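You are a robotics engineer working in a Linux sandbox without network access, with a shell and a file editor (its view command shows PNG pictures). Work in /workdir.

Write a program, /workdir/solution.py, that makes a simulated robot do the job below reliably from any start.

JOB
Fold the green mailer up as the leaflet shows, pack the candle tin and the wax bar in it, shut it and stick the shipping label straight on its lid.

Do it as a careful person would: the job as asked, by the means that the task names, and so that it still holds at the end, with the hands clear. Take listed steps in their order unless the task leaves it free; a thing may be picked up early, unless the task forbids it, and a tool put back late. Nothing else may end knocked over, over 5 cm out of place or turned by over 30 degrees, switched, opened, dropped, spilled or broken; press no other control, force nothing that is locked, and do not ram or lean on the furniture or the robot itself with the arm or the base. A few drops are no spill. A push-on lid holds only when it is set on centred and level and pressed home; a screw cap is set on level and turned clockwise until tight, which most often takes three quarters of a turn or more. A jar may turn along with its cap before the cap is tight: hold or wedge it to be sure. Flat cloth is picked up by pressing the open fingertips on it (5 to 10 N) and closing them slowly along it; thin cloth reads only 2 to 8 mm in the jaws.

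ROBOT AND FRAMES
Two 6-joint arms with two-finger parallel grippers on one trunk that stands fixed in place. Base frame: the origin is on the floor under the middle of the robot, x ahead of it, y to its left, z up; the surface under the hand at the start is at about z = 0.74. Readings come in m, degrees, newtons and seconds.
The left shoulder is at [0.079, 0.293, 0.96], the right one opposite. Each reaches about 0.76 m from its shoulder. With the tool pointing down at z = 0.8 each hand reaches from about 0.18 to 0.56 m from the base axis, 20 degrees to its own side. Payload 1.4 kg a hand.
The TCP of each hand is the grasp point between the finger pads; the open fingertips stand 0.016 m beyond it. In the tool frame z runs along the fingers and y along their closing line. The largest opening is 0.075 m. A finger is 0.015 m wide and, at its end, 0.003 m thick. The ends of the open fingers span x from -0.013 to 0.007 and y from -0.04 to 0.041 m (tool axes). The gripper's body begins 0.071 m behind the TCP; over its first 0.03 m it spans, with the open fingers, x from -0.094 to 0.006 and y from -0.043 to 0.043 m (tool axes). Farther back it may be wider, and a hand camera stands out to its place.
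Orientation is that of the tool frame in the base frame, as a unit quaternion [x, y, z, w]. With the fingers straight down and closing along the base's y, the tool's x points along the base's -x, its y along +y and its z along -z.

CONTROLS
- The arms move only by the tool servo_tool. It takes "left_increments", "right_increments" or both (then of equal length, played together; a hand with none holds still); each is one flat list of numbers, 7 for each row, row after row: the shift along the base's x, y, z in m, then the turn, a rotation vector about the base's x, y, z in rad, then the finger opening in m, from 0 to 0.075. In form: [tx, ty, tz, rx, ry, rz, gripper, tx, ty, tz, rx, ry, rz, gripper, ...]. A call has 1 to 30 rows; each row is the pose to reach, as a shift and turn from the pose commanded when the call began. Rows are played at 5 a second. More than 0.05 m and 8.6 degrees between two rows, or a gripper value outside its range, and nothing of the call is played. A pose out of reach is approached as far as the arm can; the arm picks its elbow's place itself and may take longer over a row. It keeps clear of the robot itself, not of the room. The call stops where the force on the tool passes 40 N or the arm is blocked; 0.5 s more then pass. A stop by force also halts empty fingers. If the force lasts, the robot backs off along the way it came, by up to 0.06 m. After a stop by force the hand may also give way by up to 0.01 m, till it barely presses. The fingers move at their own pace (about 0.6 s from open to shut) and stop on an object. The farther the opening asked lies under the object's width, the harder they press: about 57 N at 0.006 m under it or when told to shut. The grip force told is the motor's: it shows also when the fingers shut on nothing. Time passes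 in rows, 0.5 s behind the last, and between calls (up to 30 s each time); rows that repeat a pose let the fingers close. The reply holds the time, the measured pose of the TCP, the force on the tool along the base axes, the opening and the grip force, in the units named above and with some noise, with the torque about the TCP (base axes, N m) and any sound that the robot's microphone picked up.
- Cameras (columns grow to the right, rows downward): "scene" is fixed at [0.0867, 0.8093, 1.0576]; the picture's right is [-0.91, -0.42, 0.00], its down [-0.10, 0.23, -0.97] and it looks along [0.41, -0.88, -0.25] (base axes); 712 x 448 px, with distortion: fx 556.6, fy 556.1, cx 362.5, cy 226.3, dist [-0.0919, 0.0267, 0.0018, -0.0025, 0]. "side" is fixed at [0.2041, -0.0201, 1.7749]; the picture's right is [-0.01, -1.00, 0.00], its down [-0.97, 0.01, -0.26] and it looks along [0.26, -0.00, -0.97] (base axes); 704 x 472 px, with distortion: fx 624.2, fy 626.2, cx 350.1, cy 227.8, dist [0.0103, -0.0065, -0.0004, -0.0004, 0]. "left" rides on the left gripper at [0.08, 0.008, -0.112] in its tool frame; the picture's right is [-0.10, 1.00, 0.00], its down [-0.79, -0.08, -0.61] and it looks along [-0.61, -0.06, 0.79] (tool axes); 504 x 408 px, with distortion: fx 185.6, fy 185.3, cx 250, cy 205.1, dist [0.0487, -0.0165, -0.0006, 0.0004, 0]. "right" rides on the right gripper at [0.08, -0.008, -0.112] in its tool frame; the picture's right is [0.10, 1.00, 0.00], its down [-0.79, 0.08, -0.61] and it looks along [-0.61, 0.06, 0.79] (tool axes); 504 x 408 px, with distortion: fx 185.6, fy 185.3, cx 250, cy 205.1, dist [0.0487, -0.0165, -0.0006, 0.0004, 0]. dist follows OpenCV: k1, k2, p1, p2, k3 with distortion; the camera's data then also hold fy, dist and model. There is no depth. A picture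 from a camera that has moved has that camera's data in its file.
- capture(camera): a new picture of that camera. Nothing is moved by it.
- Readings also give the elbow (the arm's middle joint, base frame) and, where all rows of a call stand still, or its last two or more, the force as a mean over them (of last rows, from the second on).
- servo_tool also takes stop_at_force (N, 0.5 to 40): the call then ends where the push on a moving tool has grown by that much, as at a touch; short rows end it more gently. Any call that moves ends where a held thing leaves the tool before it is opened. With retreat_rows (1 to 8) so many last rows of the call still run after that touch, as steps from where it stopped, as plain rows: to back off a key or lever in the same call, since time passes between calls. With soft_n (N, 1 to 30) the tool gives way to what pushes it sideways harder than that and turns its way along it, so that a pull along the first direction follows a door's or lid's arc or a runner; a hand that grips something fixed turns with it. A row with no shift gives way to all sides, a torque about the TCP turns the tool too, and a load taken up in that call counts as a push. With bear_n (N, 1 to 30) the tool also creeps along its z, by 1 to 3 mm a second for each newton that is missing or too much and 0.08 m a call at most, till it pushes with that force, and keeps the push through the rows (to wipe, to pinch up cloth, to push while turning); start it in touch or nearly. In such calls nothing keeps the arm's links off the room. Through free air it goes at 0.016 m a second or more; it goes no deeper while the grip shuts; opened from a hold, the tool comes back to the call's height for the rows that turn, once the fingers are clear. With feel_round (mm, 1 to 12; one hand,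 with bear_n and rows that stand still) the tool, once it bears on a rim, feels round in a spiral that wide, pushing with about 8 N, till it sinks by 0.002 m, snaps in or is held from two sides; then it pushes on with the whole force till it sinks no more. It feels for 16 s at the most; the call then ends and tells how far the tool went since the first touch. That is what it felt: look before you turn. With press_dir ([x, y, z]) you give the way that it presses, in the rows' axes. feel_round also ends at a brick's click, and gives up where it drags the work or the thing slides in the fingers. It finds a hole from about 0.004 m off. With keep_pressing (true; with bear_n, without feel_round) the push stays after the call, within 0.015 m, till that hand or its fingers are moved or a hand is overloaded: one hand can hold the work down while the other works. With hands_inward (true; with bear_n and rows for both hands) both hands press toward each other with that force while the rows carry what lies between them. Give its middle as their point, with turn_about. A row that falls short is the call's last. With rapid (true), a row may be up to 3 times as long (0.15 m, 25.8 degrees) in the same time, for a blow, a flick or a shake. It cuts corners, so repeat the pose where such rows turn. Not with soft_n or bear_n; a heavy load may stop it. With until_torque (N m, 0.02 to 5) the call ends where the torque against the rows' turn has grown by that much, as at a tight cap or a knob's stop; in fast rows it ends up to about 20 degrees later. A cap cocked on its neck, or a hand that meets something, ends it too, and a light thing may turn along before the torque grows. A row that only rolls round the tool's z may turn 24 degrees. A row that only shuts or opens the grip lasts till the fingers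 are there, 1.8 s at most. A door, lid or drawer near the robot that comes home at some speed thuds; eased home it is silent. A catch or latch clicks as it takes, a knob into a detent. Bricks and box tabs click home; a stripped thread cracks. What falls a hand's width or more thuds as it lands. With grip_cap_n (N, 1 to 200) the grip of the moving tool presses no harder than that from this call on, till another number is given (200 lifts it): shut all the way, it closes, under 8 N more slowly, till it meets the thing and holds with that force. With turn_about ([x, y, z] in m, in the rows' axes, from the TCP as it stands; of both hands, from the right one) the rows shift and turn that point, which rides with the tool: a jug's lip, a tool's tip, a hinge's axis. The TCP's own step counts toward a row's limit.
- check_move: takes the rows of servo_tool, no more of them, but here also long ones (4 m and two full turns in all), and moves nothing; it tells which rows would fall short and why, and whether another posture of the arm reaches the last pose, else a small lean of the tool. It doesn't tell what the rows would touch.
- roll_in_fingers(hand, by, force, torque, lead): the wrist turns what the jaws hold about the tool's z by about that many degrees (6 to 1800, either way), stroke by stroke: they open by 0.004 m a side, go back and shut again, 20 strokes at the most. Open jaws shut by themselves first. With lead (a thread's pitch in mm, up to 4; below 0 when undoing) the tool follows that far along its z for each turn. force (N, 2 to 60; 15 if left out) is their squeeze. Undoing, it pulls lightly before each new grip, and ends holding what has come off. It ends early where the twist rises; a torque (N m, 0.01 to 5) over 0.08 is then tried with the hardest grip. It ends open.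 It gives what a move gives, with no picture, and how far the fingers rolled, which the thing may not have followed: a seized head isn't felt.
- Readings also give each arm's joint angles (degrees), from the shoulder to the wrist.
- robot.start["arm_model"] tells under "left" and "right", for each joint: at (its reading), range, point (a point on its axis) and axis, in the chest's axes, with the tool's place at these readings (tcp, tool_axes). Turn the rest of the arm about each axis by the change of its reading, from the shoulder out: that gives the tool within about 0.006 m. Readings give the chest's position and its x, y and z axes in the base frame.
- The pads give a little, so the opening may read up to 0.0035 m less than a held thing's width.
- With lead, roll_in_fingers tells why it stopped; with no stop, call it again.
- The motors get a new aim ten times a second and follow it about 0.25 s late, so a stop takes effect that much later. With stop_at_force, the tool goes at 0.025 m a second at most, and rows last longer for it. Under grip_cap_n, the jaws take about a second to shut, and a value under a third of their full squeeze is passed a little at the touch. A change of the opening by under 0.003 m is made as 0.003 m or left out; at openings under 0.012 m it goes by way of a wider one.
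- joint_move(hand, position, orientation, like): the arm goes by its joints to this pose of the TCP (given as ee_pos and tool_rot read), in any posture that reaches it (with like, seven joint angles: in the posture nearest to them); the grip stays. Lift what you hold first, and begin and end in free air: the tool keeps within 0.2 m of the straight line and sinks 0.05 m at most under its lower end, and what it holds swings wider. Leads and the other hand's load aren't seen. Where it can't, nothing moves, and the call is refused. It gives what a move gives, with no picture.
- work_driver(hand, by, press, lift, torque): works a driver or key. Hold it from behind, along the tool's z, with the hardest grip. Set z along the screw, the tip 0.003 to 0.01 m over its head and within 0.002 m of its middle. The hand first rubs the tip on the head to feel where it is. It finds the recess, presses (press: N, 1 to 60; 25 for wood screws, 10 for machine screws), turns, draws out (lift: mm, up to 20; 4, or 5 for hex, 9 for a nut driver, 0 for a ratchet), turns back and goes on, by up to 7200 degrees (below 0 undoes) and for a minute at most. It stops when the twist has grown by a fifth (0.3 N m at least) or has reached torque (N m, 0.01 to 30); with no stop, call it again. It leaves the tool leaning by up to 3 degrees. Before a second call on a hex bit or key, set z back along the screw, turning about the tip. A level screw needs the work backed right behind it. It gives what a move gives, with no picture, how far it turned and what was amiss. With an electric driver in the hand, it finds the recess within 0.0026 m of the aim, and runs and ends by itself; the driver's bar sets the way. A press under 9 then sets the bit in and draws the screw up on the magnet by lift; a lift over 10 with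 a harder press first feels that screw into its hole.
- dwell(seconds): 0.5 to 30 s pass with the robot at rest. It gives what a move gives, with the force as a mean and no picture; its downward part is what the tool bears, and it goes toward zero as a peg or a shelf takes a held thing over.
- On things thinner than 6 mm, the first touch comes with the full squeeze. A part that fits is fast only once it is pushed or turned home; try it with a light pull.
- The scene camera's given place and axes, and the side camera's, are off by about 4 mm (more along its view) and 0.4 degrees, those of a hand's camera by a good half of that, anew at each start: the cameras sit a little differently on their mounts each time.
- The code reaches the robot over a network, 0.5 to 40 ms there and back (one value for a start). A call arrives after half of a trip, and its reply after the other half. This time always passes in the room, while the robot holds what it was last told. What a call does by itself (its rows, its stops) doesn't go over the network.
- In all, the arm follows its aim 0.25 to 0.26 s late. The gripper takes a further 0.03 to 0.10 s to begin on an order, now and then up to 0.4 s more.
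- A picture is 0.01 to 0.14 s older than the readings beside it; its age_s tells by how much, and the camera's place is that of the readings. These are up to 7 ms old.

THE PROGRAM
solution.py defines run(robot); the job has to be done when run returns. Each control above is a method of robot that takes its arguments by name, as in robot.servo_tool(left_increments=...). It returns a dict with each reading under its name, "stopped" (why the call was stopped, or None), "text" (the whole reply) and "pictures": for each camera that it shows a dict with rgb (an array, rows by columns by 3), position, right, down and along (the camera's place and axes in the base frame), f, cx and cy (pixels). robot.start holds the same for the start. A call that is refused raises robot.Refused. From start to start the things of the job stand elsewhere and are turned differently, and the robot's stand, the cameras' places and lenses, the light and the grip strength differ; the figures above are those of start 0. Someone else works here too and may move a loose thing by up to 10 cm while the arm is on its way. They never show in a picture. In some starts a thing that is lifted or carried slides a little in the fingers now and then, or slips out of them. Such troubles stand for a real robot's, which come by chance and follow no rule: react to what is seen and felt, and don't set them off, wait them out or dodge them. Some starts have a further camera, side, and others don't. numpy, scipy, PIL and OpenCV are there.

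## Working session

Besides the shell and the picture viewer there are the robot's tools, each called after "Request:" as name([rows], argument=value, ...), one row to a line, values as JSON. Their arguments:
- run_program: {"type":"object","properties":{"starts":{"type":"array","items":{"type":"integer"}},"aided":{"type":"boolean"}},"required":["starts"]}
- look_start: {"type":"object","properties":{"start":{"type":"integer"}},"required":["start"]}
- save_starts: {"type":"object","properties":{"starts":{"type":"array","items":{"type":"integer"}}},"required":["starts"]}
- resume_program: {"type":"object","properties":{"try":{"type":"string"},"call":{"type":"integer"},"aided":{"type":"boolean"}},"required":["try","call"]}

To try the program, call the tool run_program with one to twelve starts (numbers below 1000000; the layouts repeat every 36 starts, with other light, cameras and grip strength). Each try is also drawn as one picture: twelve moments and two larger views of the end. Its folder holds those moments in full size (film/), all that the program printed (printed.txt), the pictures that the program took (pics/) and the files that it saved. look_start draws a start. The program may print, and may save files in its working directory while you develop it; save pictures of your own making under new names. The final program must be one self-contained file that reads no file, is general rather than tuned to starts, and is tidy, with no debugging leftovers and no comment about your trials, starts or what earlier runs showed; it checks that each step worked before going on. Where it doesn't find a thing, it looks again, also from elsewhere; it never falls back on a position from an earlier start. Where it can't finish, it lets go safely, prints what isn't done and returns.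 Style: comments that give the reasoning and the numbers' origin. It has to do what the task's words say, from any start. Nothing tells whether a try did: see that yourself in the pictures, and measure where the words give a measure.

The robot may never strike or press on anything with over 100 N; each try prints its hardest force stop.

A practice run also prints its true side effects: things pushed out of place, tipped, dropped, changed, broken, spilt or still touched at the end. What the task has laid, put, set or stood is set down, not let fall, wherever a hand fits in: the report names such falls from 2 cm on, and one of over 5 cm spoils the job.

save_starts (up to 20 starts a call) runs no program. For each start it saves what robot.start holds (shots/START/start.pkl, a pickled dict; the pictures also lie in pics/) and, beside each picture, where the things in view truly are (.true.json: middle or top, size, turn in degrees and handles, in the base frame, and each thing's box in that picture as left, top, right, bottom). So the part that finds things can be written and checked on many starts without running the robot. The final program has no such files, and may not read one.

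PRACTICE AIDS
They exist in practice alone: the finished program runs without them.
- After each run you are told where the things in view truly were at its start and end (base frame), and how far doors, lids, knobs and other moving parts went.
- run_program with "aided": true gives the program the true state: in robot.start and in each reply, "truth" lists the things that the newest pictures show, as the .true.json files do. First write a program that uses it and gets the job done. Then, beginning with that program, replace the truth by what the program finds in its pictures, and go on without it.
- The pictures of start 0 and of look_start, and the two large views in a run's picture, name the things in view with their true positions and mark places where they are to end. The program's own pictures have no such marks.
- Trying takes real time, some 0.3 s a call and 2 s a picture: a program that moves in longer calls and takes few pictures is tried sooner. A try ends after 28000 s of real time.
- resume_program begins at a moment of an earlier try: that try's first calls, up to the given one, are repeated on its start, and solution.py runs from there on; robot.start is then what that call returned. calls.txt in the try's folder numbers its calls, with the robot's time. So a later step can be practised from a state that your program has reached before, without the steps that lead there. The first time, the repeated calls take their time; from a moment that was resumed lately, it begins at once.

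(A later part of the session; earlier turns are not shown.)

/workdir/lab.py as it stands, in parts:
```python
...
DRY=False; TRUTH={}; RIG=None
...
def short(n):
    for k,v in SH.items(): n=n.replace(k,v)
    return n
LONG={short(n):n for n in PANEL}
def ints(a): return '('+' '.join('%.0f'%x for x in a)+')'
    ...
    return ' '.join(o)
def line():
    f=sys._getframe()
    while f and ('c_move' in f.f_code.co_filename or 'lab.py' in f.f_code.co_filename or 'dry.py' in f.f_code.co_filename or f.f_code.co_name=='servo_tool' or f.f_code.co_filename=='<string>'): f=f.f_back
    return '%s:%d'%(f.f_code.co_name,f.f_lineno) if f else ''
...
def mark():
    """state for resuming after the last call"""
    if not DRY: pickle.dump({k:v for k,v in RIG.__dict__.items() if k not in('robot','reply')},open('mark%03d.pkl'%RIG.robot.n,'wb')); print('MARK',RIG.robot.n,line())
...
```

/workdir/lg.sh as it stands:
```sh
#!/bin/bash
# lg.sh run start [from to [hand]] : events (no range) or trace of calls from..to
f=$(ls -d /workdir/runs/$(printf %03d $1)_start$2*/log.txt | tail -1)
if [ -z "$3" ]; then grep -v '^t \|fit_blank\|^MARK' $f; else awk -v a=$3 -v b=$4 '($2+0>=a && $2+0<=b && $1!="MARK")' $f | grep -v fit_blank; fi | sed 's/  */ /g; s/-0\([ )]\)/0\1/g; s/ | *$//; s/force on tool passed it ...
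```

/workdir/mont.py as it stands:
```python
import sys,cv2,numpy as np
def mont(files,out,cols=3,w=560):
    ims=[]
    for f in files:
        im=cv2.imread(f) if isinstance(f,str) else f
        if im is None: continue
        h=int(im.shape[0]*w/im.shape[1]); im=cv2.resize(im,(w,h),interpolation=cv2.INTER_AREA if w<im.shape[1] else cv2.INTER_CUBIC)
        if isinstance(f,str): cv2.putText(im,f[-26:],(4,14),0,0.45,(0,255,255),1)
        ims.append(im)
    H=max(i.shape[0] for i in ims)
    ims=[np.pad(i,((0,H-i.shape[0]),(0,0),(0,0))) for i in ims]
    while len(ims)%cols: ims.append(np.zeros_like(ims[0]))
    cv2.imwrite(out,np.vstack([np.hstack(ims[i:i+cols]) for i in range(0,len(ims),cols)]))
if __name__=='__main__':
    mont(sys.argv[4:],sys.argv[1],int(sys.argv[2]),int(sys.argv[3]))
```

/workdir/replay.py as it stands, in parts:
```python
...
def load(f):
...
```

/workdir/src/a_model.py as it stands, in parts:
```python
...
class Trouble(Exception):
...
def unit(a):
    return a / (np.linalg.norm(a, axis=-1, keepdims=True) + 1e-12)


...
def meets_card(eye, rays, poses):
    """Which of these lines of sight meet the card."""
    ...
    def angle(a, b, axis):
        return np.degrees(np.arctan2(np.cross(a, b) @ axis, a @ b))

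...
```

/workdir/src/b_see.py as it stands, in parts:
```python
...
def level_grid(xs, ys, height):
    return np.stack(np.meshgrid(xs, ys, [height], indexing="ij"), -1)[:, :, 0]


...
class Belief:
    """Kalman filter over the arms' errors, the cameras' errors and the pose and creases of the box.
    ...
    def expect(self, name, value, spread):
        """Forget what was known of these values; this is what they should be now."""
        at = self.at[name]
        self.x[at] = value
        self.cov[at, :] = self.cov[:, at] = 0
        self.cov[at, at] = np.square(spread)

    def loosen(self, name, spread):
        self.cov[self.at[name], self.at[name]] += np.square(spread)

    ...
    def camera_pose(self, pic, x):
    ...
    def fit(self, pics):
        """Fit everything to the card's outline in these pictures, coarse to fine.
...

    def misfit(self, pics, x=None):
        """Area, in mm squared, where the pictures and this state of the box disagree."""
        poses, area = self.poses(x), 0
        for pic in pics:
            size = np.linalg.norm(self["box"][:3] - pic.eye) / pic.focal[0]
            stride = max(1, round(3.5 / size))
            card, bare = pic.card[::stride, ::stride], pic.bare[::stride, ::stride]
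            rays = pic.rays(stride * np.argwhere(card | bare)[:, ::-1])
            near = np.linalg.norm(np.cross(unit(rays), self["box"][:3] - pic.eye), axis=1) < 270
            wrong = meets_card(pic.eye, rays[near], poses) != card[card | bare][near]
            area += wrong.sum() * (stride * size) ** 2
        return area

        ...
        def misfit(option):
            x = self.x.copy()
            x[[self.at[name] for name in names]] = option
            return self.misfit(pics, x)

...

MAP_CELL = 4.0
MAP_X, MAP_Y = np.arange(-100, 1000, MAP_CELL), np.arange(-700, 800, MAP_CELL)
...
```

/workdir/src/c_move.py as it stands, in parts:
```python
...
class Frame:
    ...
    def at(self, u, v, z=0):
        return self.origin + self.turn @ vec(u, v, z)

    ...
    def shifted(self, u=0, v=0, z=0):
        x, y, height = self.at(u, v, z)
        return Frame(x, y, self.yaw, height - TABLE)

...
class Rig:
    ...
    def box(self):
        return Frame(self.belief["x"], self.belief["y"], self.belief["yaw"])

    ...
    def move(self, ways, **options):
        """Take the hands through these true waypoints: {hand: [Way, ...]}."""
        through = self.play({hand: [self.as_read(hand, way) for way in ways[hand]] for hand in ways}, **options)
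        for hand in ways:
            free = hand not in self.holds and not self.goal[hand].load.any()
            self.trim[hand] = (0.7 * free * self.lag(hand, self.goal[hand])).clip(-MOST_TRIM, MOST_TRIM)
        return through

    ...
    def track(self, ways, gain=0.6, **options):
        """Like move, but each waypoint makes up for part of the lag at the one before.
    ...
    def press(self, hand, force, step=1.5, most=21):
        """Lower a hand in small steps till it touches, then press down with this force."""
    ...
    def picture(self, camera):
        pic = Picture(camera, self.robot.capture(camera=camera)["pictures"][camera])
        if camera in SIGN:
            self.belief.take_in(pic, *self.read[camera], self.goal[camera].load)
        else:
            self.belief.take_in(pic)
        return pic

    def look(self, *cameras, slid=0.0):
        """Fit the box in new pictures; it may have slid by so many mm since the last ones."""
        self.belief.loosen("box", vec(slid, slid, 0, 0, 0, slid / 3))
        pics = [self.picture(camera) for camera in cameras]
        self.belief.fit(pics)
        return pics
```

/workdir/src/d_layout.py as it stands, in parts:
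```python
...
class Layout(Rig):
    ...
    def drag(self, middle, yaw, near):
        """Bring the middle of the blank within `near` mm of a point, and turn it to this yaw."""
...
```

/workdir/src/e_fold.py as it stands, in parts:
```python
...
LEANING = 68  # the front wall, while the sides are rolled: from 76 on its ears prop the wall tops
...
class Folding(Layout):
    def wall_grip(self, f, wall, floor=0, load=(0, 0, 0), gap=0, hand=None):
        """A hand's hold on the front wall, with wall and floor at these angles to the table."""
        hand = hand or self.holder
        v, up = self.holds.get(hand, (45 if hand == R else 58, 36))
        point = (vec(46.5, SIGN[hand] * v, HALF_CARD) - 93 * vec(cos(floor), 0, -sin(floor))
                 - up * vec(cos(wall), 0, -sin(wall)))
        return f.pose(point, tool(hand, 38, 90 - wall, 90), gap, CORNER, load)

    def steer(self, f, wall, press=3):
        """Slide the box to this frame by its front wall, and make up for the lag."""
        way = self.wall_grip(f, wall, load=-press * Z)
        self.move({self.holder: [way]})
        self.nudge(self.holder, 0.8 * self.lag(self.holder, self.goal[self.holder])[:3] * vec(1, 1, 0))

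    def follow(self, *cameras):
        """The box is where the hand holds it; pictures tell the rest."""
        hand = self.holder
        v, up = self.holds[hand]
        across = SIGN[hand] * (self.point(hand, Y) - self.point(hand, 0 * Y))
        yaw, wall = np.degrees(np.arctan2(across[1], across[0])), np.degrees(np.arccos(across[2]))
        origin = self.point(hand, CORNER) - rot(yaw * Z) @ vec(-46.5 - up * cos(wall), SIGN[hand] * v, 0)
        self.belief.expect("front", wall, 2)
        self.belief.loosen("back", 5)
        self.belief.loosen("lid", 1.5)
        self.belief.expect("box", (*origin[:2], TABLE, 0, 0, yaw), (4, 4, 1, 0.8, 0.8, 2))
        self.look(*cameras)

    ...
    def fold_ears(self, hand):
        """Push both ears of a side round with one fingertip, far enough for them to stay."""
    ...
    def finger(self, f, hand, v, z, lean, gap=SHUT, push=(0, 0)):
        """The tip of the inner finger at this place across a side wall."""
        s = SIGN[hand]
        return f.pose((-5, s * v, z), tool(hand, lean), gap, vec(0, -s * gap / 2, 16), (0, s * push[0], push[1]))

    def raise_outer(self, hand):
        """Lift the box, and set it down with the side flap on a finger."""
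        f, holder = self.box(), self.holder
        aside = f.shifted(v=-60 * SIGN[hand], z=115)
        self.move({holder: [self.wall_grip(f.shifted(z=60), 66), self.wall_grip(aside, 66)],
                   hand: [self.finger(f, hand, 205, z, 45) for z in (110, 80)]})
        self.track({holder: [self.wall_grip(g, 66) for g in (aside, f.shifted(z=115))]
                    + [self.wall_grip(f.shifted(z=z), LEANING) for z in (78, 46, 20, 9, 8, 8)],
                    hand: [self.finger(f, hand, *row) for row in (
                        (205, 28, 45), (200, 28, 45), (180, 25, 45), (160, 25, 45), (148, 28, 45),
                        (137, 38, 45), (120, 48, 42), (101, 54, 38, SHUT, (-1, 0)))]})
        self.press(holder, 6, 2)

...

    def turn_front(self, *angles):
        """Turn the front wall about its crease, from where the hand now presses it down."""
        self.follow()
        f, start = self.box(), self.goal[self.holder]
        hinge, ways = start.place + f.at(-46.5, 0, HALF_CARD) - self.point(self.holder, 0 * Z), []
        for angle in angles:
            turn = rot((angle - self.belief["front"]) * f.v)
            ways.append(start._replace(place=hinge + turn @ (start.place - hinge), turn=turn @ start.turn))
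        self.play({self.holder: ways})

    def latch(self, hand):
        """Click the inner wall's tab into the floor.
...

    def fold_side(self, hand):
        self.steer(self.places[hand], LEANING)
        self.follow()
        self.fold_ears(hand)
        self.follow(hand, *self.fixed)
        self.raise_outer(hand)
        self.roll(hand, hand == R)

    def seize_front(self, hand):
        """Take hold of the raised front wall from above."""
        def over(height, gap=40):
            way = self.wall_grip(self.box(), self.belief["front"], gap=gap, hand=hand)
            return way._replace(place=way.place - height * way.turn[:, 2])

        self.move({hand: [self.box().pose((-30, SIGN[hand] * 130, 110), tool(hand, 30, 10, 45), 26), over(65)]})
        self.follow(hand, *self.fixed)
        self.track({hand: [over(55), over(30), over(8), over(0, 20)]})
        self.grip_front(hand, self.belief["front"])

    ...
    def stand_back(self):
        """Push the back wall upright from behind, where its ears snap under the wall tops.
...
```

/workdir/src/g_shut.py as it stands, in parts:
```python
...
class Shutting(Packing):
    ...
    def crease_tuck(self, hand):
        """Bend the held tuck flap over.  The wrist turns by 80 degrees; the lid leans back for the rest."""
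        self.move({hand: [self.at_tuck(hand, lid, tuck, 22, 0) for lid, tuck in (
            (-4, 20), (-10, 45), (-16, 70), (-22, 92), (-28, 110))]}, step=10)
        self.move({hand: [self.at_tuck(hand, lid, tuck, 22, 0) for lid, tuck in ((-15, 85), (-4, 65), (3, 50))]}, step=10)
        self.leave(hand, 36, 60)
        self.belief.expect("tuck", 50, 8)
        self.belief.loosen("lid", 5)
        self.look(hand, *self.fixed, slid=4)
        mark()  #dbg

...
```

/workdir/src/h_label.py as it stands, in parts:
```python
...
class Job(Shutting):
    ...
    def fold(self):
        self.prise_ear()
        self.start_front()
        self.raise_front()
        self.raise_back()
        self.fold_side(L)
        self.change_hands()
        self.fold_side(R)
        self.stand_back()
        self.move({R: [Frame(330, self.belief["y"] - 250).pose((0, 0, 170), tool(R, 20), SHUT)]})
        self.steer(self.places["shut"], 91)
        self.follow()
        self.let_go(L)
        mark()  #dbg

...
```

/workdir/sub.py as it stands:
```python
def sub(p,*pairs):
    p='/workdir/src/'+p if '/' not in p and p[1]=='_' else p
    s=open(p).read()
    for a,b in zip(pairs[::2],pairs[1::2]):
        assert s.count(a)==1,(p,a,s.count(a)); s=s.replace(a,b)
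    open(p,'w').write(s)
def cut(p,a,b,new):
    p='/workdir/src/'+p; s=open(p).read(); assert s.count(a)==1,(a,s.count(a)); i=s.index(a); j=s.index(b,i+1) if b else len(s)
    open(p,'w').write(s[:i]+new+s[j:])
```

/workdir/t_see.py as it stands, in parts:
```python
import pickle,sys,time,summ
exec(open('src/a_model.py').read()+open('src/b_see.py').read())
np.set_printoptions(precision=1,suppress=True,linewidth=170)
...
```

```bash
cd /workdir; ./lg.sh 88 0 | grep -v STOP | tail -9; ./lg.sh 88 0 240 278 | cut -c1-150
```

```text
 see 123 follow:36 623 err(-4 3 1 0 0 0) 
 see 139 follow:36 751 Lfe=72/77? err(-5 3 1 0 0 0) 
 see 154 follow:36 645 err(-5 4 1 0 0 0) 
 EXTRA 190 latch:232 {'heard': 'click'}
 see 197 follow:36 547 err(-3 4 0 0 0 0) 
 see 212 follow:36 622 err(-3 4 -1 0 0 -1) 
 see 228 follow:36 628 err(-4 3 0 0 0 0) 
 see 243 follow:36 582 err(-4 4 -1 0 0 0) 
TROUBLE the right tab did not click
240 fold_ears:173 l(-67 54 39)~(1 -3 1)F(0 0 2)g2 R(43 -131 80)~(-3 1 3)F(-1 0 -3)g3 | Rbe=72
 see 243 follow:36 582 err(-4 4 -1 0 0 0) 
244 raise_outer:186 L(-66 56 155)~(-6 0 0)F(-1 0 -3)g2 R(-27 -265 79)~(2 3 0)F(-1 0 2)g3 | Rtop=-1 Rout=-2 (370 72 122 3 3)
245 raise_outer:188 L(-66 56 152)~(0 -2 3)F(0 -1 -4)g2 R(-13 -265 27)~(1 3 0)F(0 0 2)g3 | (363 73 116 2 2)
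246 raise_outer:188 L(-64 56 151)~(4 -3 5)F(-2 2 0)g2 R(8 -195 24)~(1 2 3)F(0 -1 0)g3 | (354 9 114 1 -1)
247 raise_outer:188 L(-64 55 114)~(6 -9 8)F(-2 1 1)g2 R(-4 -186 21)~(2 5 5)F(4 -3 -2)g3 | Rin=4 Rtop=5 Rout=7 (358 18 74 2 1)
248 raise_outer:188 L(-65 54 81)~(9 -14 12)F(-1 2 2)g2 R(-2 -167 24)~(1 5 4)F(5 -4 -2)g3 | Rtop=13 Rin=13 Rout=18 (358 20 38 3 1)
249 raise_outer:188 L(-65 55 57)~(10 -15 13)F(-1 1 0)g2 R(-5 -151 27)~(1 5 4)F(4 -3 -2)g3 | Rout=30 (361 16 16 2 1)
250 raise_outer:188 L(-66 55 47)~(9 -14 12)F(-1 1 1)g2 R(-4 -133 37)~(0 3 3)F(3 -2 -1)g3 | Rtop=12 Rout=42 Rin=10 (363 11 8 1 0)
251 raise_outer:188 L(-66 55 45)~(8 -14 13)F(-2 2 2)g2 R(-4 -117 48)~(-2 2 2)F(1 -2 0)g3 | Rtop=2 Rout=63 Rin=2
252 raise_outer:188 L(-67 56 46)~(8 -13 12)F(0 2 1)g2 R(-8 -95 54)~(-3 0 2)F(0 -1 -1)g3 | Rout=88 Rfe=89 Rbe=88
253 raise_outer:193 L(-67 56 47)~(6 -10 10)F(0 1 1)g2 r(-11 -94 53)~(-2 2 3)F(2 -1 -2)g3 | (368 8 10 1 1)
254 raise_outer:193 L(-68 55 46)~(6 -10 9)F(0 2 3)g2 r(-12 -95 52)~(-2 2 4)F(1 -1 -2)g3
255 raise_outer:193 L(-67 56 45)~(5 -9 8)F(-1 2 2)g2 r(-12 -94 52)~(-3 2 4)F(3 -1 -2)g3
256 raise_outer:193 L(-68 56 43)~(5 -9 7)F(-2 2 3)g2 r(-13 -93 52)~(-3 3 4)F(2 -2 -2)g3 | Rout=90 (370 6 6 2 1)
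257 raise_outer:193 L(-68 56 43)~(4 -8 6)F(-3 3 3)g2 r(-13 -93 51)~(-3 3 5)F(2 -2 -3)g3
258 raise_outer:193 L(-68 56 41)~(4 -7 6)F(-1 2 3)g2 r(-13 -93 51)~(-3 3 5)F(2 -1 -2)g3 | Rbe=90
259 raise_outer:193 L(-67 57 39)~(2 -8 6)F(-4 3 10)g2 r(-14 -92 51)~(-3 3 5)F(2 -2 -2)g3 | Rfe=91 (372 4 4 2 1)
260 raise_outer:193 L(-66 56 41)~(1 -2 2)F(-6 3 12)g2 r(-15 -93 52)~(-2 3 4)F(2 -2 -2)g3 | F=66
261 turn_front:218 L(-56 55 46)~(-10 -4 2)F(6 0 0)g2 r(-59 -98 52)~(9 5 4)F(-1 -1 -2)g3 | Rfe=88 Rout=82 F=87 Rbe=84 (394 13 4 2 6)
262 sweep:199 l(-57 55 47)~(-15 -3 0)F(3 0 3)g3 R(-50 -99 104)~(15 5 4)F(-4 -2 -4)g3 | F=85 (403 14 6 3 8)
263 sweep:199 l(-57 55 46)~(-17 -6 1)F(5 1 1)g3 R(-50 -81 108)~(22 6 0)F(-1 -1 1)g3 | Rin=6 Rtop=8 Rfe=90 Rout=90 Rbe=90 (406 18 4 3 9)
264 sweep:199 l(-57 54 45)~(-17 -8 2)F(6 -1 1)g2 R(-50 -84 95)~(28 4 -5)F(-9 -4 4)g46 | Rin=13 Rtop=26 (405 21 2 2 8)
265 sweep:199 l(-57 53 44)~(-18 -9 2)F(6 0 2)g2 R(-50 -83 76)~(27 3 -5)F(-11 -3 3)g62 | Rtop=57
266 sweep:199 l(-59 53 44)~(-21 -10 2)F(6 1 0)g3 R(-51 -78 61)~(36 8 -6)F(-12 -5 5)g59 | Rtop=82 F=83 (412 26 2 1 9)
267 sweep:199 l(-60 52 43)~(-22 -12 3)F(6 2 -2)g3 R(-53 -74 58)~(39 7 -17)F(-3 -5 22)g54 | Rin=11
268 sweep:199 l(-59 53 42)~(-21 -13 4)F(6 1 -4)g3 R(-58 -70 53)~(42 6 -27)F(-2 -11 38)g47 | Rtop=84
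 STOP 269 sweep:199 (right hand): F 44
269 sweep:199 l(-56 53 42)~(-25 -13 4)F(1 2 1)g3 R(-56 -67 60)~(42 2 -46)F(5 -1 13)g43 | Rfe=100 Rin=8
 STOP 270 latch:229 (right hand): F 52
270 latch:229 l(-58 56 40)~(-1 -1 0)F(0 2 2)g2 R(-57 -67 62)~(44 -13 -46)F(6 1 14)g38 | Rfe=138 Rtop=81 Rout=94 Rbe=95
 STOP 271 latch:229 (right hand): F 45
271 latch:229 l(-58 56 40)~(0 0 0)F(-1 0 3)g2 R(-58 -66 62)~(44 -13 -46)F(1 -1 14)g37 | Rfe=143
 STOP 272 latch:229 (right hand): F 56
272 latch:229 l(-57 57 40)~(0 0 0)F(-1 1 3)g2 R(-58 -67 62)~(44 -13 -46)F(3 -2 13)g37
273 latch:232 l(-57 57 40)~(0 0 0)F(-1 1 -1)g2 R(-61 -67 62)~(3 1 0)F(6 -2 24)g37
274 latch:232 l(-58 56 40)~(0 0 0)F(-2 0 -1)g2 R(-60 -67 61)~(3 1 -2)F(5 -2 27)g37
275 latch:232 l(-58 56 40)~(0 0 0)F(-3 1 0)g2 R(-61 -67 60)~(4 1 -4)F(9 -2 29)g37
276 latch:232 l(-58 56 40)~(0 0 0)F(-2 2 1)g2 R(-62 -68 58)~(4 1 -4)F(8 -2 31)g37
277 latch:232 l(-58 56 40)~(0 0 0)F(-2 1 2)g2 R(-63 -68 57)~(5 1 -5)F(8 -3 31)g37
278 latch:232 l(-58 56 40)~(0 0 0)F(-2 2 1)g2 R(-63 -68 56)~(5 2 -7)F(6 -5 34)g37
```

```bash
cd /workdir; ls runs/088_start0/film | tr '\n' ' '; python3 mont.py v/a.png 2 750 runs/088_start0/ov/243_scene.jpg $(ls runs/088_start0/film/* | tail -2 | head -1) runs/088_start0/ov/243_side.jpg $(ls runs/088_start4/film/* | tail -2| head -1)
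```

```text
00_0s.png 01_13s.png 02_30s.png 03_53s.png 04_74s.png 05_88s.png 06_113s.png 07_136s.png 08_170s.png 09_195s.png 10_230s.png 11_274s.png 
```

View /workdir/v/a.png

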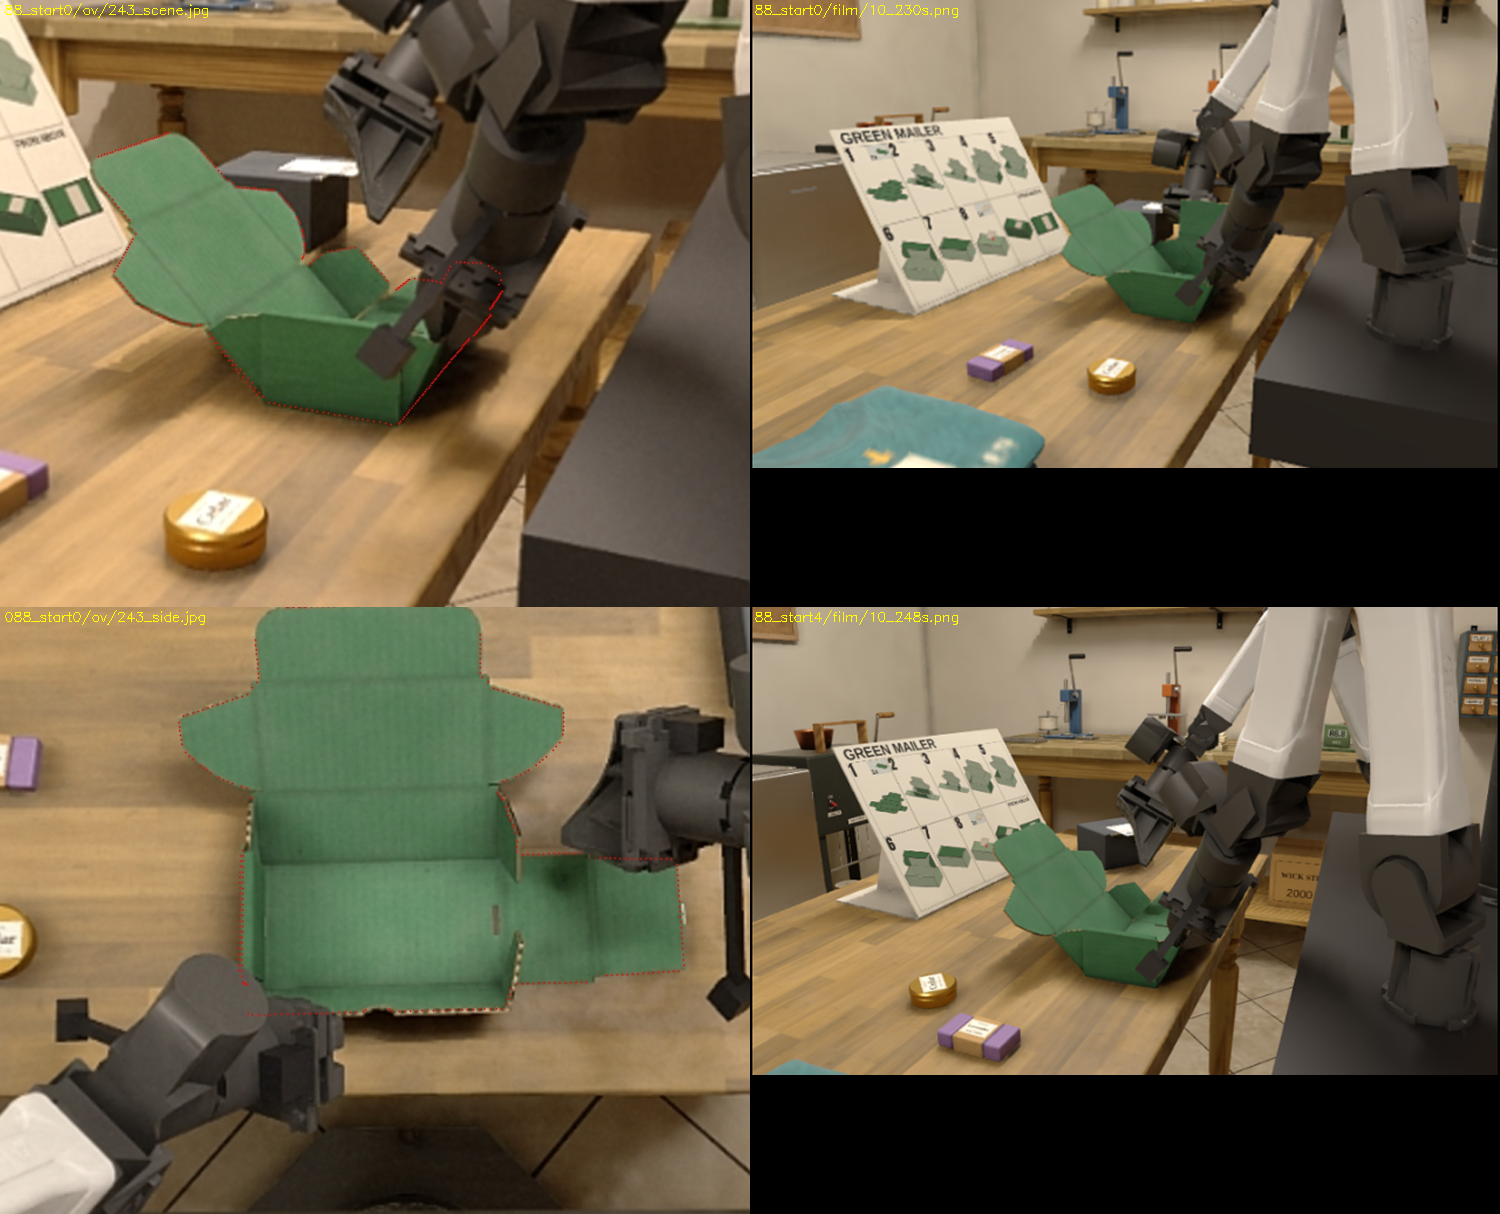

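```bash
cd /workdir; ./lg.sh 88 35 | tail -32 | cut -c1-130; grep -n '^MARK' runs/088_start35/log.txt | cut -d' ' -f2,3 | tr '\n' ' '
```

```text
 see 178 follow:36 683 err(-1 4 0 0 1 0) 
 see 183 follow:36 543 err(-1 4 0 0 0 0) 
 see 204 follow:36 630 err(-1 4 1 0 0 0) 
 see 210 follow:36 715 err(-1 4 1 0 0 0) 
 see 226 follow:36 760 Lfe=73/82? err(-1 5 1 0 0 0) 
 see 241 follow:36 702 Lfe=76/82? err(-1 5 1 0 0 0) 
 EXTRA 279 latch:232 {'heard': 'click'}
 see 286 follow:36 679 err(-1 5 1 0 0 0) 
 see 301 follow:36 646 err(-1 6 1 0 -1 0) 
 see 317 follow:36 644 err(-1 6 1 0 0 0) 
 see 332 follow:36 645 Rfe=71/79? err(-1 5 1 0 0 0) 
 STOP 361 sweep:199 (right hand): held thing left tool; commanded 
 EXTRA 370 latch:232 {'heard': 'click'}
 see 378 follow:36 483 err(-1 5 0 0 -1 0) 
 EXTRA 379 stand_back:284 {'right hand out of reach, approached as far as the arm can': "row 14 (row 14: the arm can't take that p
 see 398 follow:36 353 err(-2 5 0 0 0 0) 
 saw 406 can 0.32 (492 315 0) err(-6 7 0)
 see 419 put_in:22 371 err(-1 5 0 0 0 0) 
 see 442 put_in:29 385 lid=7/3 err(-1 5 0 0 0 0) 
 saw 445 wax 0.48 (592 362 0) err(-2 8 0)
 see 458 put_in:22 398 lid=8/3 err(-1 5 0 0 0 0) 
 see 476 put_in:29 396 lid=8/3 err(-2 4 0 0 0 -1) 
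 see 482 hold_tuck:35 376 lid=8/3 err(-2 5 0 0 0 -1) 
 see 513 hold_tuck:35 327 lid=8/3 Rwing=93/89 err(-1 5 0 0 0 -1) 
 see 540 pin:47 381 lid=8/3 err(1 5 -2 0 0 -1) 
 see 558 crease_tuck:59 404 lid=3/-1 tuck=102/50? Ltop=80/94 Lin=99/86 err(-1 5 0 0 0 0) 
 saw 588 lab 0.76 (604 -383 -11) err(2 5 0)
 snap 596 
 see 606 stick_label:65 290 lid=92/52 tuck=90/-6 Ltop=80/94 Lin=99/85 err(-3 4 0 0 0 0) 
 snap 611 
sheet 0.74 [np.int64(-2), np.int64(11), np.float64(6.0)]
 snap 674 
50 lay_out:312 119 job:6 153 prise_ear:71 166 take_front:105 178 raise_front:127 204 raise_back:154 238 fold_ears:175 257 roll:201 282 latch:242 295 change_hands:269 329 fold_ears:175 349 roll:201 373 latch:242 403 fold:97 442 pack:41 476 pack:41 536 close:104 558 crease_tuck:60 610 stick_label:69 
```

```bash
cd /workdir; ./lg.sh 88 35 374 403 | cut -c1-130 | grep '|\|EXTRA'; grep 'EXTRA 379' runs/088_start35/log.txt; ./lg.sh 88 35 536 586 | cut -c1-140
```

```text
374 steer:22 L(-48 59 42)~(2 3 2)F(1 -3 5)g2 | (400 29 0 0 0)
375 steer:23 L(-47 59 42)~(3 2 2)F(-1 -2 3)g2 | (398 32 0 0 0)
 EXTRA 379 stand_back:284 {'right hand out of reach, approached as far as the arm can': "row 14 (row 14: the arm can't take that p
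382 stand_back:285 l(-48 58 42)~(4 2 2)F(-1 -1 6)g2 R(170 -56 110)~(7 1 3)F(6 0 -2)g4 | lid=5
383 stand_back:285 l(-47 58 42)~(4 2 2)F(0 0 7)g2 R(140 -60 135)~(6 1 5)F(6 -1 -2)g4 | F=91 lid=7 B=55
384 stand_back:285 l(-47 58 42)~(4 2 2)F(-2 0 6)g2 R(105 -60 156)~(4 2 4)F(6 0 -2)g4 | B=67
385 stand_back:285 l(-47 58 42)~(4 2 2)F(-1 0 4)g2 R(95 -59 130)~(-2 0 -1)F(-6 -1 1)g4 | lid=8
386 stand_back:285 l(-48 58 42)~(4 1 2)F(0 -1 7)g2 R(80 -58 93)~(0 0 -1)F(-1 0 1)g4 | B=70
387 stand_back:285 l(-47 59 42)~(4 1 2)F(0 0 4)g2 R(71 -58 58)~(1 1 -1)F(-5 0 2)g4 | lid=5
389 stand_back:290 l(-51 59 41)~(3 0 1)F(-4 1 2)g3 R(65 -53 55)~(8 2 2)F(5 -3 -3)g4 | B=76 (392 32 2 2 -5)
391 stand_back:290 l(-50 58 41)~(7 -1 1)F(-4 2 5)g3 R(64 -52 54)~(3 2 5)F(4 -4 -1)g4 | (387 32 0 1 -6)
392 stand_back:290 l(-49 59 41)~(10 -1 1)F(-6 2 5)g3 R(64 -52 53)~(2 2 7)F(12 -2 0)g4 | Lin=99 (383 32 0 0 -6)
393 stand_back:290 l(-50 60 41)~(10 -2 1)F(-6 0 3)g3 R(52 -52 52)~(7 1 7)F(7 -1 0)g4 | B=90
395 leave_back:295 l(-47 59 41)~(9 0 2)F(-3 1 4)g2 R(86 -143 106)~(1 -2 4)F(0 0 -2)g4 | (390 34 0 0 -2)
400 steer:22 L(-47 59 42)~(3 0 2)F(-3 0 2)g2 | (448 17 0 0 0)
  EXTRA 379 stand_back:284 {'right hand out of reach, approached as far as the arm can': "row 14 (row 14: the arm can't take that pose from this posture; short by 0.004 m and 0.0 degrees)"}
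536 crease_wing:22 L(53 149 127)~(-2 -1 2)F(-4 -2 0)g50 r(48 -6 175)~(-1 -1 -2)F(0 -2 7)g2
537 pin:46 L(-24 117 79)~(4 -1 0)F(1 0 1)g11 r(47 -6 175)~(-1 -1 -2)F(-1 0 7)g2
 see 540 pin:47 381 lid=8/3 err(1 5 -2 0 0 -1) 
541 pin:48 L(-20 113 75)~(2 -2 0)F(-4 0 0)g11 r(48 -6 175)~(-1 -1 -2)F(-1 0 6)g2
542 pin:48 L(-22 107 70)~(4 -3 0)F(1 2 0)g11 r(48 -6 175)~(-1 -1 -2)F(1 0 6)g2
543 pin:48 L(-21 101 67)~(4 -2 -1)F(1 0 2)g11 r(47 -6 175)~(0 -1 -2)F(-1 0 7)g2
544 pin:48 L(-22 99 64)~(5 -3 -2)F(0 2 2)g11 r(47 -6 175)~(0 -1 -2)F(1 -1 9)g2
545 pin:48 L(-22 97 63)~(6 -2 -1)F(-4 1 3)g11 r(47 -6 175)~(0 -1 -2)F(0 0 8)g2
546 pin:49 L(-21 97 63)~(5 -2 -2)F(-3 2 4)g11 r(47 -6 175)~(0 -1 -2)F(0 -1 7)g2
547 pin:49 L(-21 97 63)~(6 -2 -3)F(-4 2 5)g11 r(47 -6 175)~(0 -1 -2)F(0 -1 6)g2
548 pin:49 L(-22 97 63)~(6 -2 -4)F(-3 2 5)g11 r(47 -6 175)~(0 -1 -2)F(0 0 7)g2
549 pin:49 L(-22 96 63)~(6 -1 -4)F(-2 3 5)g11 r(47 -6 175)~(0 -1 -2)F(0 -1 7)g2
550 pin:49 L(-22 96 62)~(6 -1 -5)F(-5 4 7)g12 r(47 -6 175)~(0 -1 -2)F(-1 -1 7)g2
551 pin:49 L(-23 94 64)~(1 -1 5)F(4 4 16)g12 r(47 -6 175)~(0 -1 -2)F(0 0 6)g2 | Ltop=94 Lin=86
552 crease_tuck:53 l(-23 93 64)~(1 -1 5)F(4 4 16)g12 R(63 -11 153)~(3 0 -6)F(-2 -3 4)g2 | tuck=104 lid=-17 B=86
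553 crease_tuck:55 l(-23 93 64)~(2 0 5)F(4 3 14)g12 R(24 -10 170)~(2 1 -3)F(1 0 0)g2 | tuck=50 lid=2 B=91 (441 16 0 0 -3)
554 crease_tuck:56 l(-23 93 64)~(2 0 5)F(2 2 14)g12 R(23 -10 169)~(3 1 -1)F(0 2 -3)g36 | lid=-1
555 crease_tuck:56 l(-23 93 65)~(2 0 5)F(5 3 15)g12 R(-17 -36 203)~(1 -3 -5)F(2 1 0)g36
 see 558 crease_tuck:59 404 lid=3/-1 tuck=102/50? Ltop=80/94 Lin=99/86 err(-1 5 0 0 0 0) 
559 shut:85 l(-23 93 65)~(2 0 5)F(3 2 15)g12 R(36 24 195)~(-7 -3 -8)F(-3 -2 -1)g48 | tuck=45 lid=-4
560 shut:86 l(-23 93 65)~(2 0 5)F(2 1 15)g12 R(24 16 170)~(3 1 -4)F(-6 -2 0)g48
561 shut:86 l(-23 93 65)~(2 0 5)F(3 2 15)g12 R(27 17 162)~(6 2 -2)F(1 1 2)g48
562 shut:86 l(-23 93 65)~(2 0 5)F(2 3 14)g12 R(31 20 160)~(7 1 -1)F(1 1 1)g48
563 shut:86 l(-23 93 65)~(2 0 5)F(2 2 13)g12 R(36 18 148)~(4 3 4)F(-5 -3 -1)g48
564 shut:86 l(-23 93 65)~(2 0 5)F(3 2 15)g12 R(34 15 144)~(5 7 9)F(5 4 0)g48
565 shut:86 l(-23 93 65)~(2 0 5)F(3 2 15)g12 R(33 18 147)~(4 7 8)F(4 4 0)g48
566 shut:86 l(-23 93 65)~(2 0 5)F(2 2 14)g12 R(32 19 146)~(4 8 8)F(6 3 0)g48
567 shut:86 l(-23 93 65)~(2 0 5)F(2 2 15)g12 R(31 19 144)~(4 8 8)F(5 4 0)g48
568 shut:86 l(-23 93 65)~(2 0 5)F(3 2 15)g12 R(31 20 143)~(4 8 8)F(6 4 0)g48
569 shut:89 l(-23 93 65)~(2 0 5)F(3 1 14)g12 R(23 22 143)~(-1 6 6)F(6 3 2)g24 | tuck=28 lid=8
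570 shut:89 l(-23 93 65)~(2 0 5)F(2 2 14)g12 R(10 22 139)~(-2 5 2)F(5 1 5)g25 | tuck=25 lid=17
571 shut:89 l(-23 93 64)~(2 0 5)F(2 3 16)g12 R(0 22 134)~(-5 5 -3)F(3 -1 8)g25 | lid=25
572 shut:89 l(-22 93 64)~(2 0 6)F(3 2 15)g12 R(-8 22 127)~(-9 4 -10)F(-2 -5 14)g25 | lid=32
573 shut:89 l(-22 93 64)~(2 0 6)F(2 2 14)g12 R(-18 20 111)~(-8 6 -12)F(-6 -4 13)g25 | tuck=10 lid=53 B=87
574 shut:89 l(-21 93 64)~(2 0 5)F(3 2 14)g12 R(-34 20 83)~(2 6 -1)F(-3 -1 6)g26 | tuck=-21 lid=76 B=90
575 shut:90 l(-23 93 65)~(2 0 5)F(1 0 14)g12 R(-29 26 89)~(-10 -4 -11)F(-1 -2 5)g40 | lid=65
576 shut:90 l(-23 93 65)~(2 0 5)F(2 1 14)g12 R(-38 26 83)~(-14 -8 -10)F(-1 -2 5)g54 | tuck=-37 lid=72 B=91
577 shut:90 l(-23 93 65)~(2 0 5)F(3 2 15)g12 R(-43 25 76)~(-17 -9 -10)F(-1 -2 5)g63 | tuck=-41 lid=79
578 shut:90 l(-23 93 65)~(2 0 5)F(2 1 15)g12 R(-44 24 73)~(-19 -11 -12)F(2 1 7)g63 | tuck=-45 lid=82
579 shut:91 l(-23 93 65)~(2 0 5)F(2 1 14)g12 R(-44 24 71)~(-19 -11 -12)F(1 2 7)g63 | tuck=-47 lid=84
580 shut:91 l(-23 93 64)~(2 0 5)F(2 1 15)g12 R(-42 28 71)~(2 0 5)F(-1 -1 13)g63 | tuck=-49 lid=88
582 close:109 l(-23 93 65)~(2 0 5)F(1 1 15)g12 R(-45 26 73)~(0 -2 -2)F(2 1 1)g63 | tuck=-44 lid=84
583 close:109 l(-23 93 65)~(2 0 5)F(2 2 14)g12 R(-48 0 119)~(-3 -4 -3)F(2 2 0)g62 | tuck=-6 lid=54
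584 close:110 L(-23 96 62)~(1 0 0)F(0 1 0)g12
585 close:110 L(-18 139 91)~(-1 2 5)F(0 0 -2)g11
586 label:100 R(-47 -132 171)~(1 -3 -1)F(-4 -1 -2)g59
```

```bash
cd /workdir; python3 mont.py v/a.png 3 500 runs/088_start35/ov/558_*.jpg runs/088_start35/ov/611_left.jpg runs/088_start35/ov/596_right.jpg runs/088_start35/ov/674_left.jpg; cat replay.py | head -30 | cut -c1-200
```

```text
import pickle,glob,lab,sys,os
from lab import *
def load(f):
    before,P,T=pickle.load(open(f,'rb')); pics=[]
    for cam,rgb,foc,cen,read,joints,strn in P:
        p=Picture(cam,dict(f=foc[0],fy=foc[1],cx=cen[0],cy=cen[1],rgb=rgb,right=read[0][:,0],down=read[0][:,1],along=read[0][:,2],position=read[1]/1000)); p.joints=joints; p.strain=strn; pics.append(p
    B=Belief({}); x,cov,B.posture=pickle.loads(before)
    keep=np.arange(len(B.x))
    if len(x)<len(B.x): keep=np.setdiff1d(keep,np.r_[B.at['left shift'],B.at['right shift']])
    B.x[keep]=x; B.cov[np.ix_(keep,keep)]=cov
    return B,pics,T
def chain(spec):
    o=[];lo=-1
    for run,hi in spec:
        o+=[f for f in sorted(glob.glob('/workdir/runs/%03d_*/ov/*.pkl'%run)) if lo<int(f[-7:-4])<=hi]; lo=hi
    return o
def settruth(B,B0,T):
    m=T.get('green mailer')
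    if not m or m['tilt']>0: return False
    B.expect('box',(1000*m['centre'][0],1000*m['centre'][1],TABLE,0,0,m['yaw']+90),(.4,.4,.2,.15,.15,.3))
    for s,n in list(LONG.items())[1:]:
        if s in T: B.expect(n,T[s]['now'],.1)
        else: B.expect(n,B0[n],max(B0.spread(n),3 if abs(B0[n])>3 else 1))
    return True
if __name__=='__main__':
  for f in chain([(38,29),(43,59),(46,74),(47,89),(57,114),(59,142),(60,156),(63,300)]):
    B0,pics,T=load(f)
    for p in pics:
        B=Belief({})
        if not settruth(B,B0,T): continue
```

View /workdir/v/a.png

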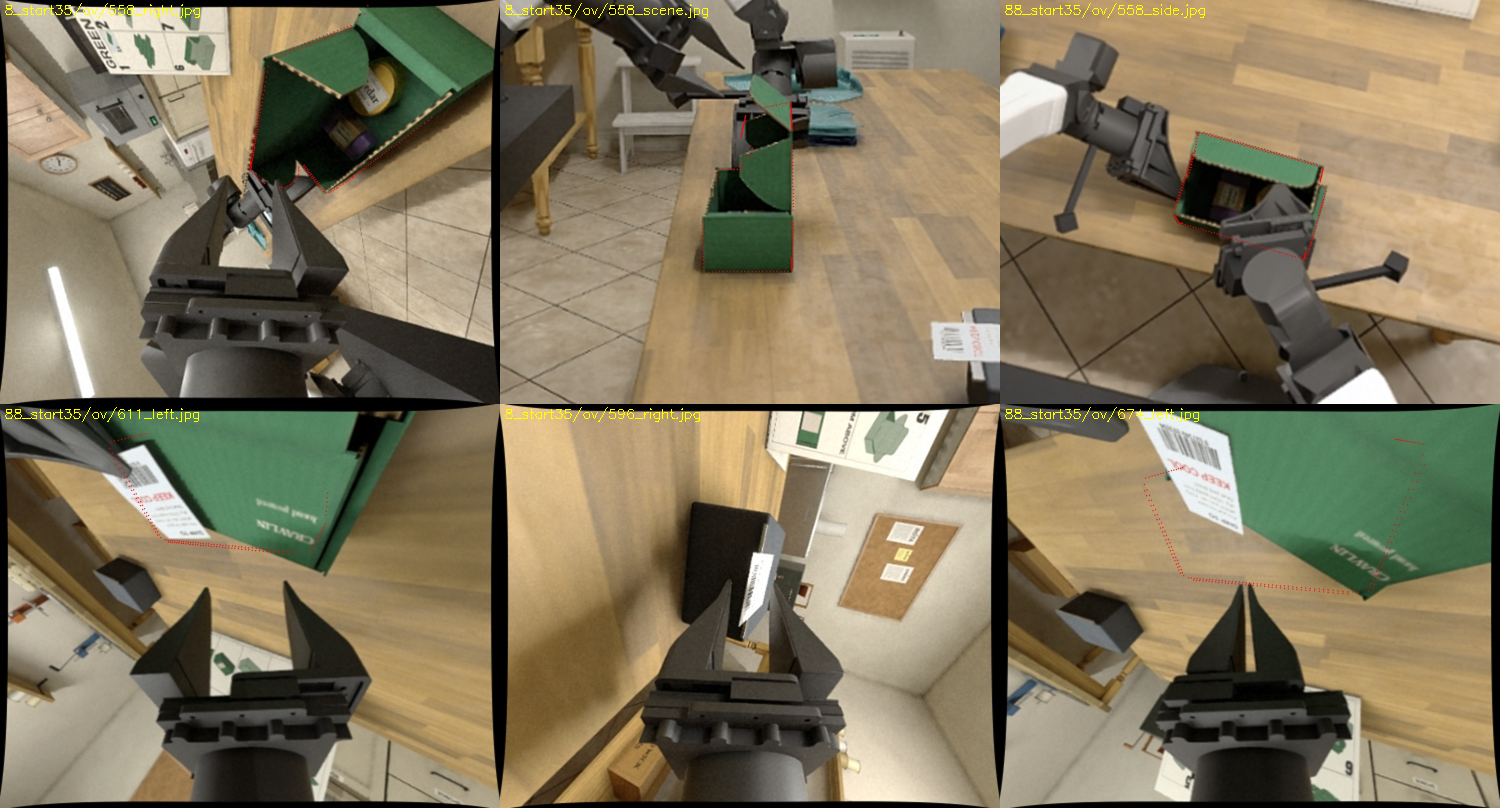

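```bash
cd /workdir
python3 - <<'E'
from sub import *
cut('b_see.py','    def misfit(self','MAP_CELL = ','''    def misfit(self, pics):
        """A function that tells the area, in mm squared, where the pictures and a changed box disagree."""
        views = []
        for pic in pics:
            size = np.linalg.norm(self["box"][:3] - pic.eye) / pic.focal[0]
            stride = max(1, round(3.5 / size))
            card, bare = pic.card[::stride, ::stride], pic.bare[::stride, ::stride]
            rays = pic.rays(stride * np.argwhere(card | bare)[:, ::-1])
            near = np.linalg.norm(np.cross(unit(rays), self["box"][:3] - pic.eye), axis=1) < 270
            views.append((pic.eye, rays[near], card[card | bare][near], (stride * size) ** 2))

        def area(names, values):
            x = self.x.copy()
            x[[self.at[name] for name in names]] = values
            poses = self.poses(x)
            return sum(np.sum(meets_card(eye, rays, poses) != card) * cell for eye, rays, card, cell in views)

        return area

    def choose(self, pics, names):
        """Take for each of these creases the angle that explains the pictures best.

        Where they show little, the expected angle wins: a degree off it costs 6 mm squared.
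        """
        area = self.misfit(pics)
        for name in names:
            angles = self[name] + np.arange(-120, 121, 6)
            angles = angles[(angles > -45) & (angles < (180 if "ear" in name or "wing" in name else 125))]
            self.expect(name, min(angles, key=lambda a: area([name], a) + 6 * abs(a - self[name])), 4)

    def seek(self, pics):
        """Follow the box if the pictures show it well away from where it should be."""
        area, names = self.misfit(pics), ("x", "y", "yaw")
        best = start = vec(*(self[name] for name in names))
        moves = np.vstack([level_grid((-1, 0, 1), (-1, 0, 1), 0).reshape(-1, 3), 0.3 * Z, -0.3 * Z])
        for step in (80, 40, 40, 20, 20, 10, 10):
            best = min(best + step * moves, key=lambda pose: area(names, pose))
        if np.linalg.norm((best - start) * vec(1, 1, 3)) > 12 and area(names, best) < 0.8 * area(names, start):
            self.expect("box", (*best[:2], TABLE, 0, 0, best[2]), (8, 8, 0.5, 0.5, 0.5, 3))


''')
cut('c_move.py','    def look(self',None,'''    def look(self, *cameras, slid=0.0, doubt=()):
        """Fit the box in new pictures.

        It may have slid by so many mm since the last ones, or been moved if no hand holds it, and
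        the creases in doubt may be at any angle.
        """
        self.belief.loosen("box", vec(slid, slid, 0, 0, 0, slid / 3))
        pics = [self.picture(camera) for camera in cameras]
        if pics:
            self.belief.seek(pics)
            self.belief.choose(pics, doubt)
            self.belief.fit(pics)
        return pics
''')
sub('e_fold.py','def follow(self, *cameras):','def follow(self, *cameras, doubt=()):','self.look(*cameras)','self.look(*cameras, doubt=doubt)')
cut('e_fold.py','    def raise_outer','    def turn_front','''    def raise_outer(self, hand, wall):
        """Lift the box, and set it down with the side flap on a finger."""
        f, holder = self.box(), self.holder
        aside = f.shifted(v=-60 * SIGN[hand], z=115)
        self.move({holder: [self.wall_grip(f.shifted(z=60), wall - 2), self.wall_grip(aside, wall - 2)],
                   hand: [self.finger(f, hand, 205, z, 45) for z in (110, 80)]})
        self.track({holder: [self.wall_grip(g, wall - 2) for g in (aside, f.shifted(z=115))]
                    + [self.wall_grip(f.shifted(z=z), wall) for z in (78, 46, 20, 9, 8, 8)],
                    hand: [self.finger(f, hand, *row) for row in (
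                        (205, 28, 45), (200, 28, 45), (180, 25, 45), (160, 25, 45), (148, 28, 45),
                        (137, 38, 45), (120, 48, 42), (101, 54, 38, SHUT, (-1, 0)))]})
        self.press(holder, 6, 2)

    def roll(self, hand, wall):
        """Roll the inner wall over the ears."""
        def sweep(*rows):
            self.follow()
            self.track({hand: [self.finger(self.box(), hand, *row) for row in rows]}, step=10)

        mark()  #dbg
        if wall == LEANING:
            self.turn_front(84)
        sweep((99, 106, 35), (79, 105, 30, SHUT, (-1, 0)), (63, 97, 22, 46), (51, 82, 16, 62))
        if wall == LEANING:
            self.turn_front(LEANING)
        sweep((48, 65, 12, 58), (48, 51, 10, 53), (50, 38, 7, 48), (54, 26, 4, 42), (62, 18, 1, 33),
              (72, 17, 0, 23), (79, 22, -1, 18))
        self.latch(hand)

    def snap_front(self):
        """Snap the front wall upright, past the catch of its ear under a finished side.

        The pinch alone gives too little torque, so the box is also pressed down and dragged.
        """
        f = self.box()
        self.move({self.holder: [self.wall_grip(f, 76, load=-20 * Z)]
                   + [self.wall_grip(f, wall, load=(10, 0, -20)) for wall in (88, 98, 106)]})
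        self.move({self.holder: [self.wall_grip(f.shifted(20), 92, load=-3 * Z)]})

''')
cut('e_fold.py','    def fold_side','    def seize_front','''    def fold_side(self, hand):
        wall = LEANING if hand == L else 90
        self.steer(self.places[hand], LEANING)
        self.follow()
        self.fold_ears(hand)
        self.fold_side2(hand)

    def fold_side2(self, hand):
        wall = LEANING if hand == L else 90
        if hand == R:
            self.snap_front()
            self.steer(self.places[hand], wall)
        self.follow(hand, *self.fixed, doubt=(f"{hand} front ear", f"{hand} back ear"))
        self.raise_outer(hand, wall)
        self.roll(hand, wall)

''')
sub('g_shut.py','self.look(hand, *self.fixed, slid=4)','self.look(hand, *self.fixed, slid=4, doubt=["tuck"])')
sub('h_label.py','''        self.stand_back()
''','''        self.fold2()

    def fold2(self):
        self.stand_back()
''')
sub('/workdir/lab.py',"def line():","""_seek=Belief.seek; _choose=Belief.choose
def seek(self,pics):
    if DRY: return
    a=self['box'].copy(); _seek(self,pics)
    if np.abs(a-self['box']).max()>1: print('  SEEK',RIG.robot.n,ints(self['box']-a))
def choose(self,pics,names):
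    if DRY: return
    a=[self[n] for n in names]; _choose(self,pics,names)
    if names: print('  chose',RIG.robot.n,*['%s %.0f>%.0f/%.0f'%(short(n),b,self[n],RIG.robot.fresh.get(short(n),{}).get('now',np.nan)) for n,b in zip(names,a)])
Belief.seek=seek; Belief.choose=choose
def line():""")
E
cat > t_seek.py <<'E'
import time
from replay import *
lab.DRY=False
for f in sys.argv[1:]:
    B,pics,T=load(f)
    for p in pics: p.turn,p.eye=B.camera_pose(p,B.x)
    a=B['box'].copy(); o=[]; t=time.time()
    for d in ((0,0,0),(95,0,0),(-60,70,15),(0,-95,-10)):
        B.x[B.at['box']]=a+[d[0],d[1],0,0,0,d[2]]; lab._seek(B,pics); o.append(ints((B['box']-a)[[0,1,5]]))
    t=time.time()-t; B.x[B.at['box']]=a
    for s,n in list(LONG.items())[1:]:
        if s in T and n.split()[-1] in('ear','wing','tuck','lid','back','front','outer'):
            b=B[n]; lab._choose(B,pics,[n]); 
            if abs(B[n]-T[s]['now'])>10: o.append('%s %.0f>%.0f/%.0f'%(s,b,B[n],T[s]['now']))
            B.x[B.at[n]]=b
    print(f[-7:-4],'%.1fs'%(t/4),*o)
E
python3 t_seek.py runs/088_start35/ov/{204,241,332,398,442,482,513,558,606}.pkl
```

```text
204 2.7s (0 0 0) (-5 0 0) (0 0 -0) (0 -5 2)
241 3.0s (0 0 0) (5 -10 0) (0 -10 0) (0 -5 -1) Lbe 68>80/64
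332 2.9s (0 0 0) (-5 0 3) (0 0 0) (0 5 -1) Rwing 0>12/0
398 2.4s (0 0 0) (-5 0 -3) (-10 0 -0) (-10 -5 -1) Lwing 0>24/1 Rwing 0>12/1
442 2.8s (0 0 0) (5 0 0) (0 -0 -0) (0 -5 -1)
482 2.4s (0 0 0) (5 0 0) (0 0 -0) (0 5 -1)
513 2.4s (0 0 0) (-5 0 0) (-10 0 12) (0 5 2)
558 2.7s (0 0 0) (5 0 -9) (-10 0 6) (0 -5 -4)
606 3.0s (0 0 0) (-5 0 -3) (0 -0 0) (0 -5 -7) F 92>80/91 tuck 90>84/-6
```

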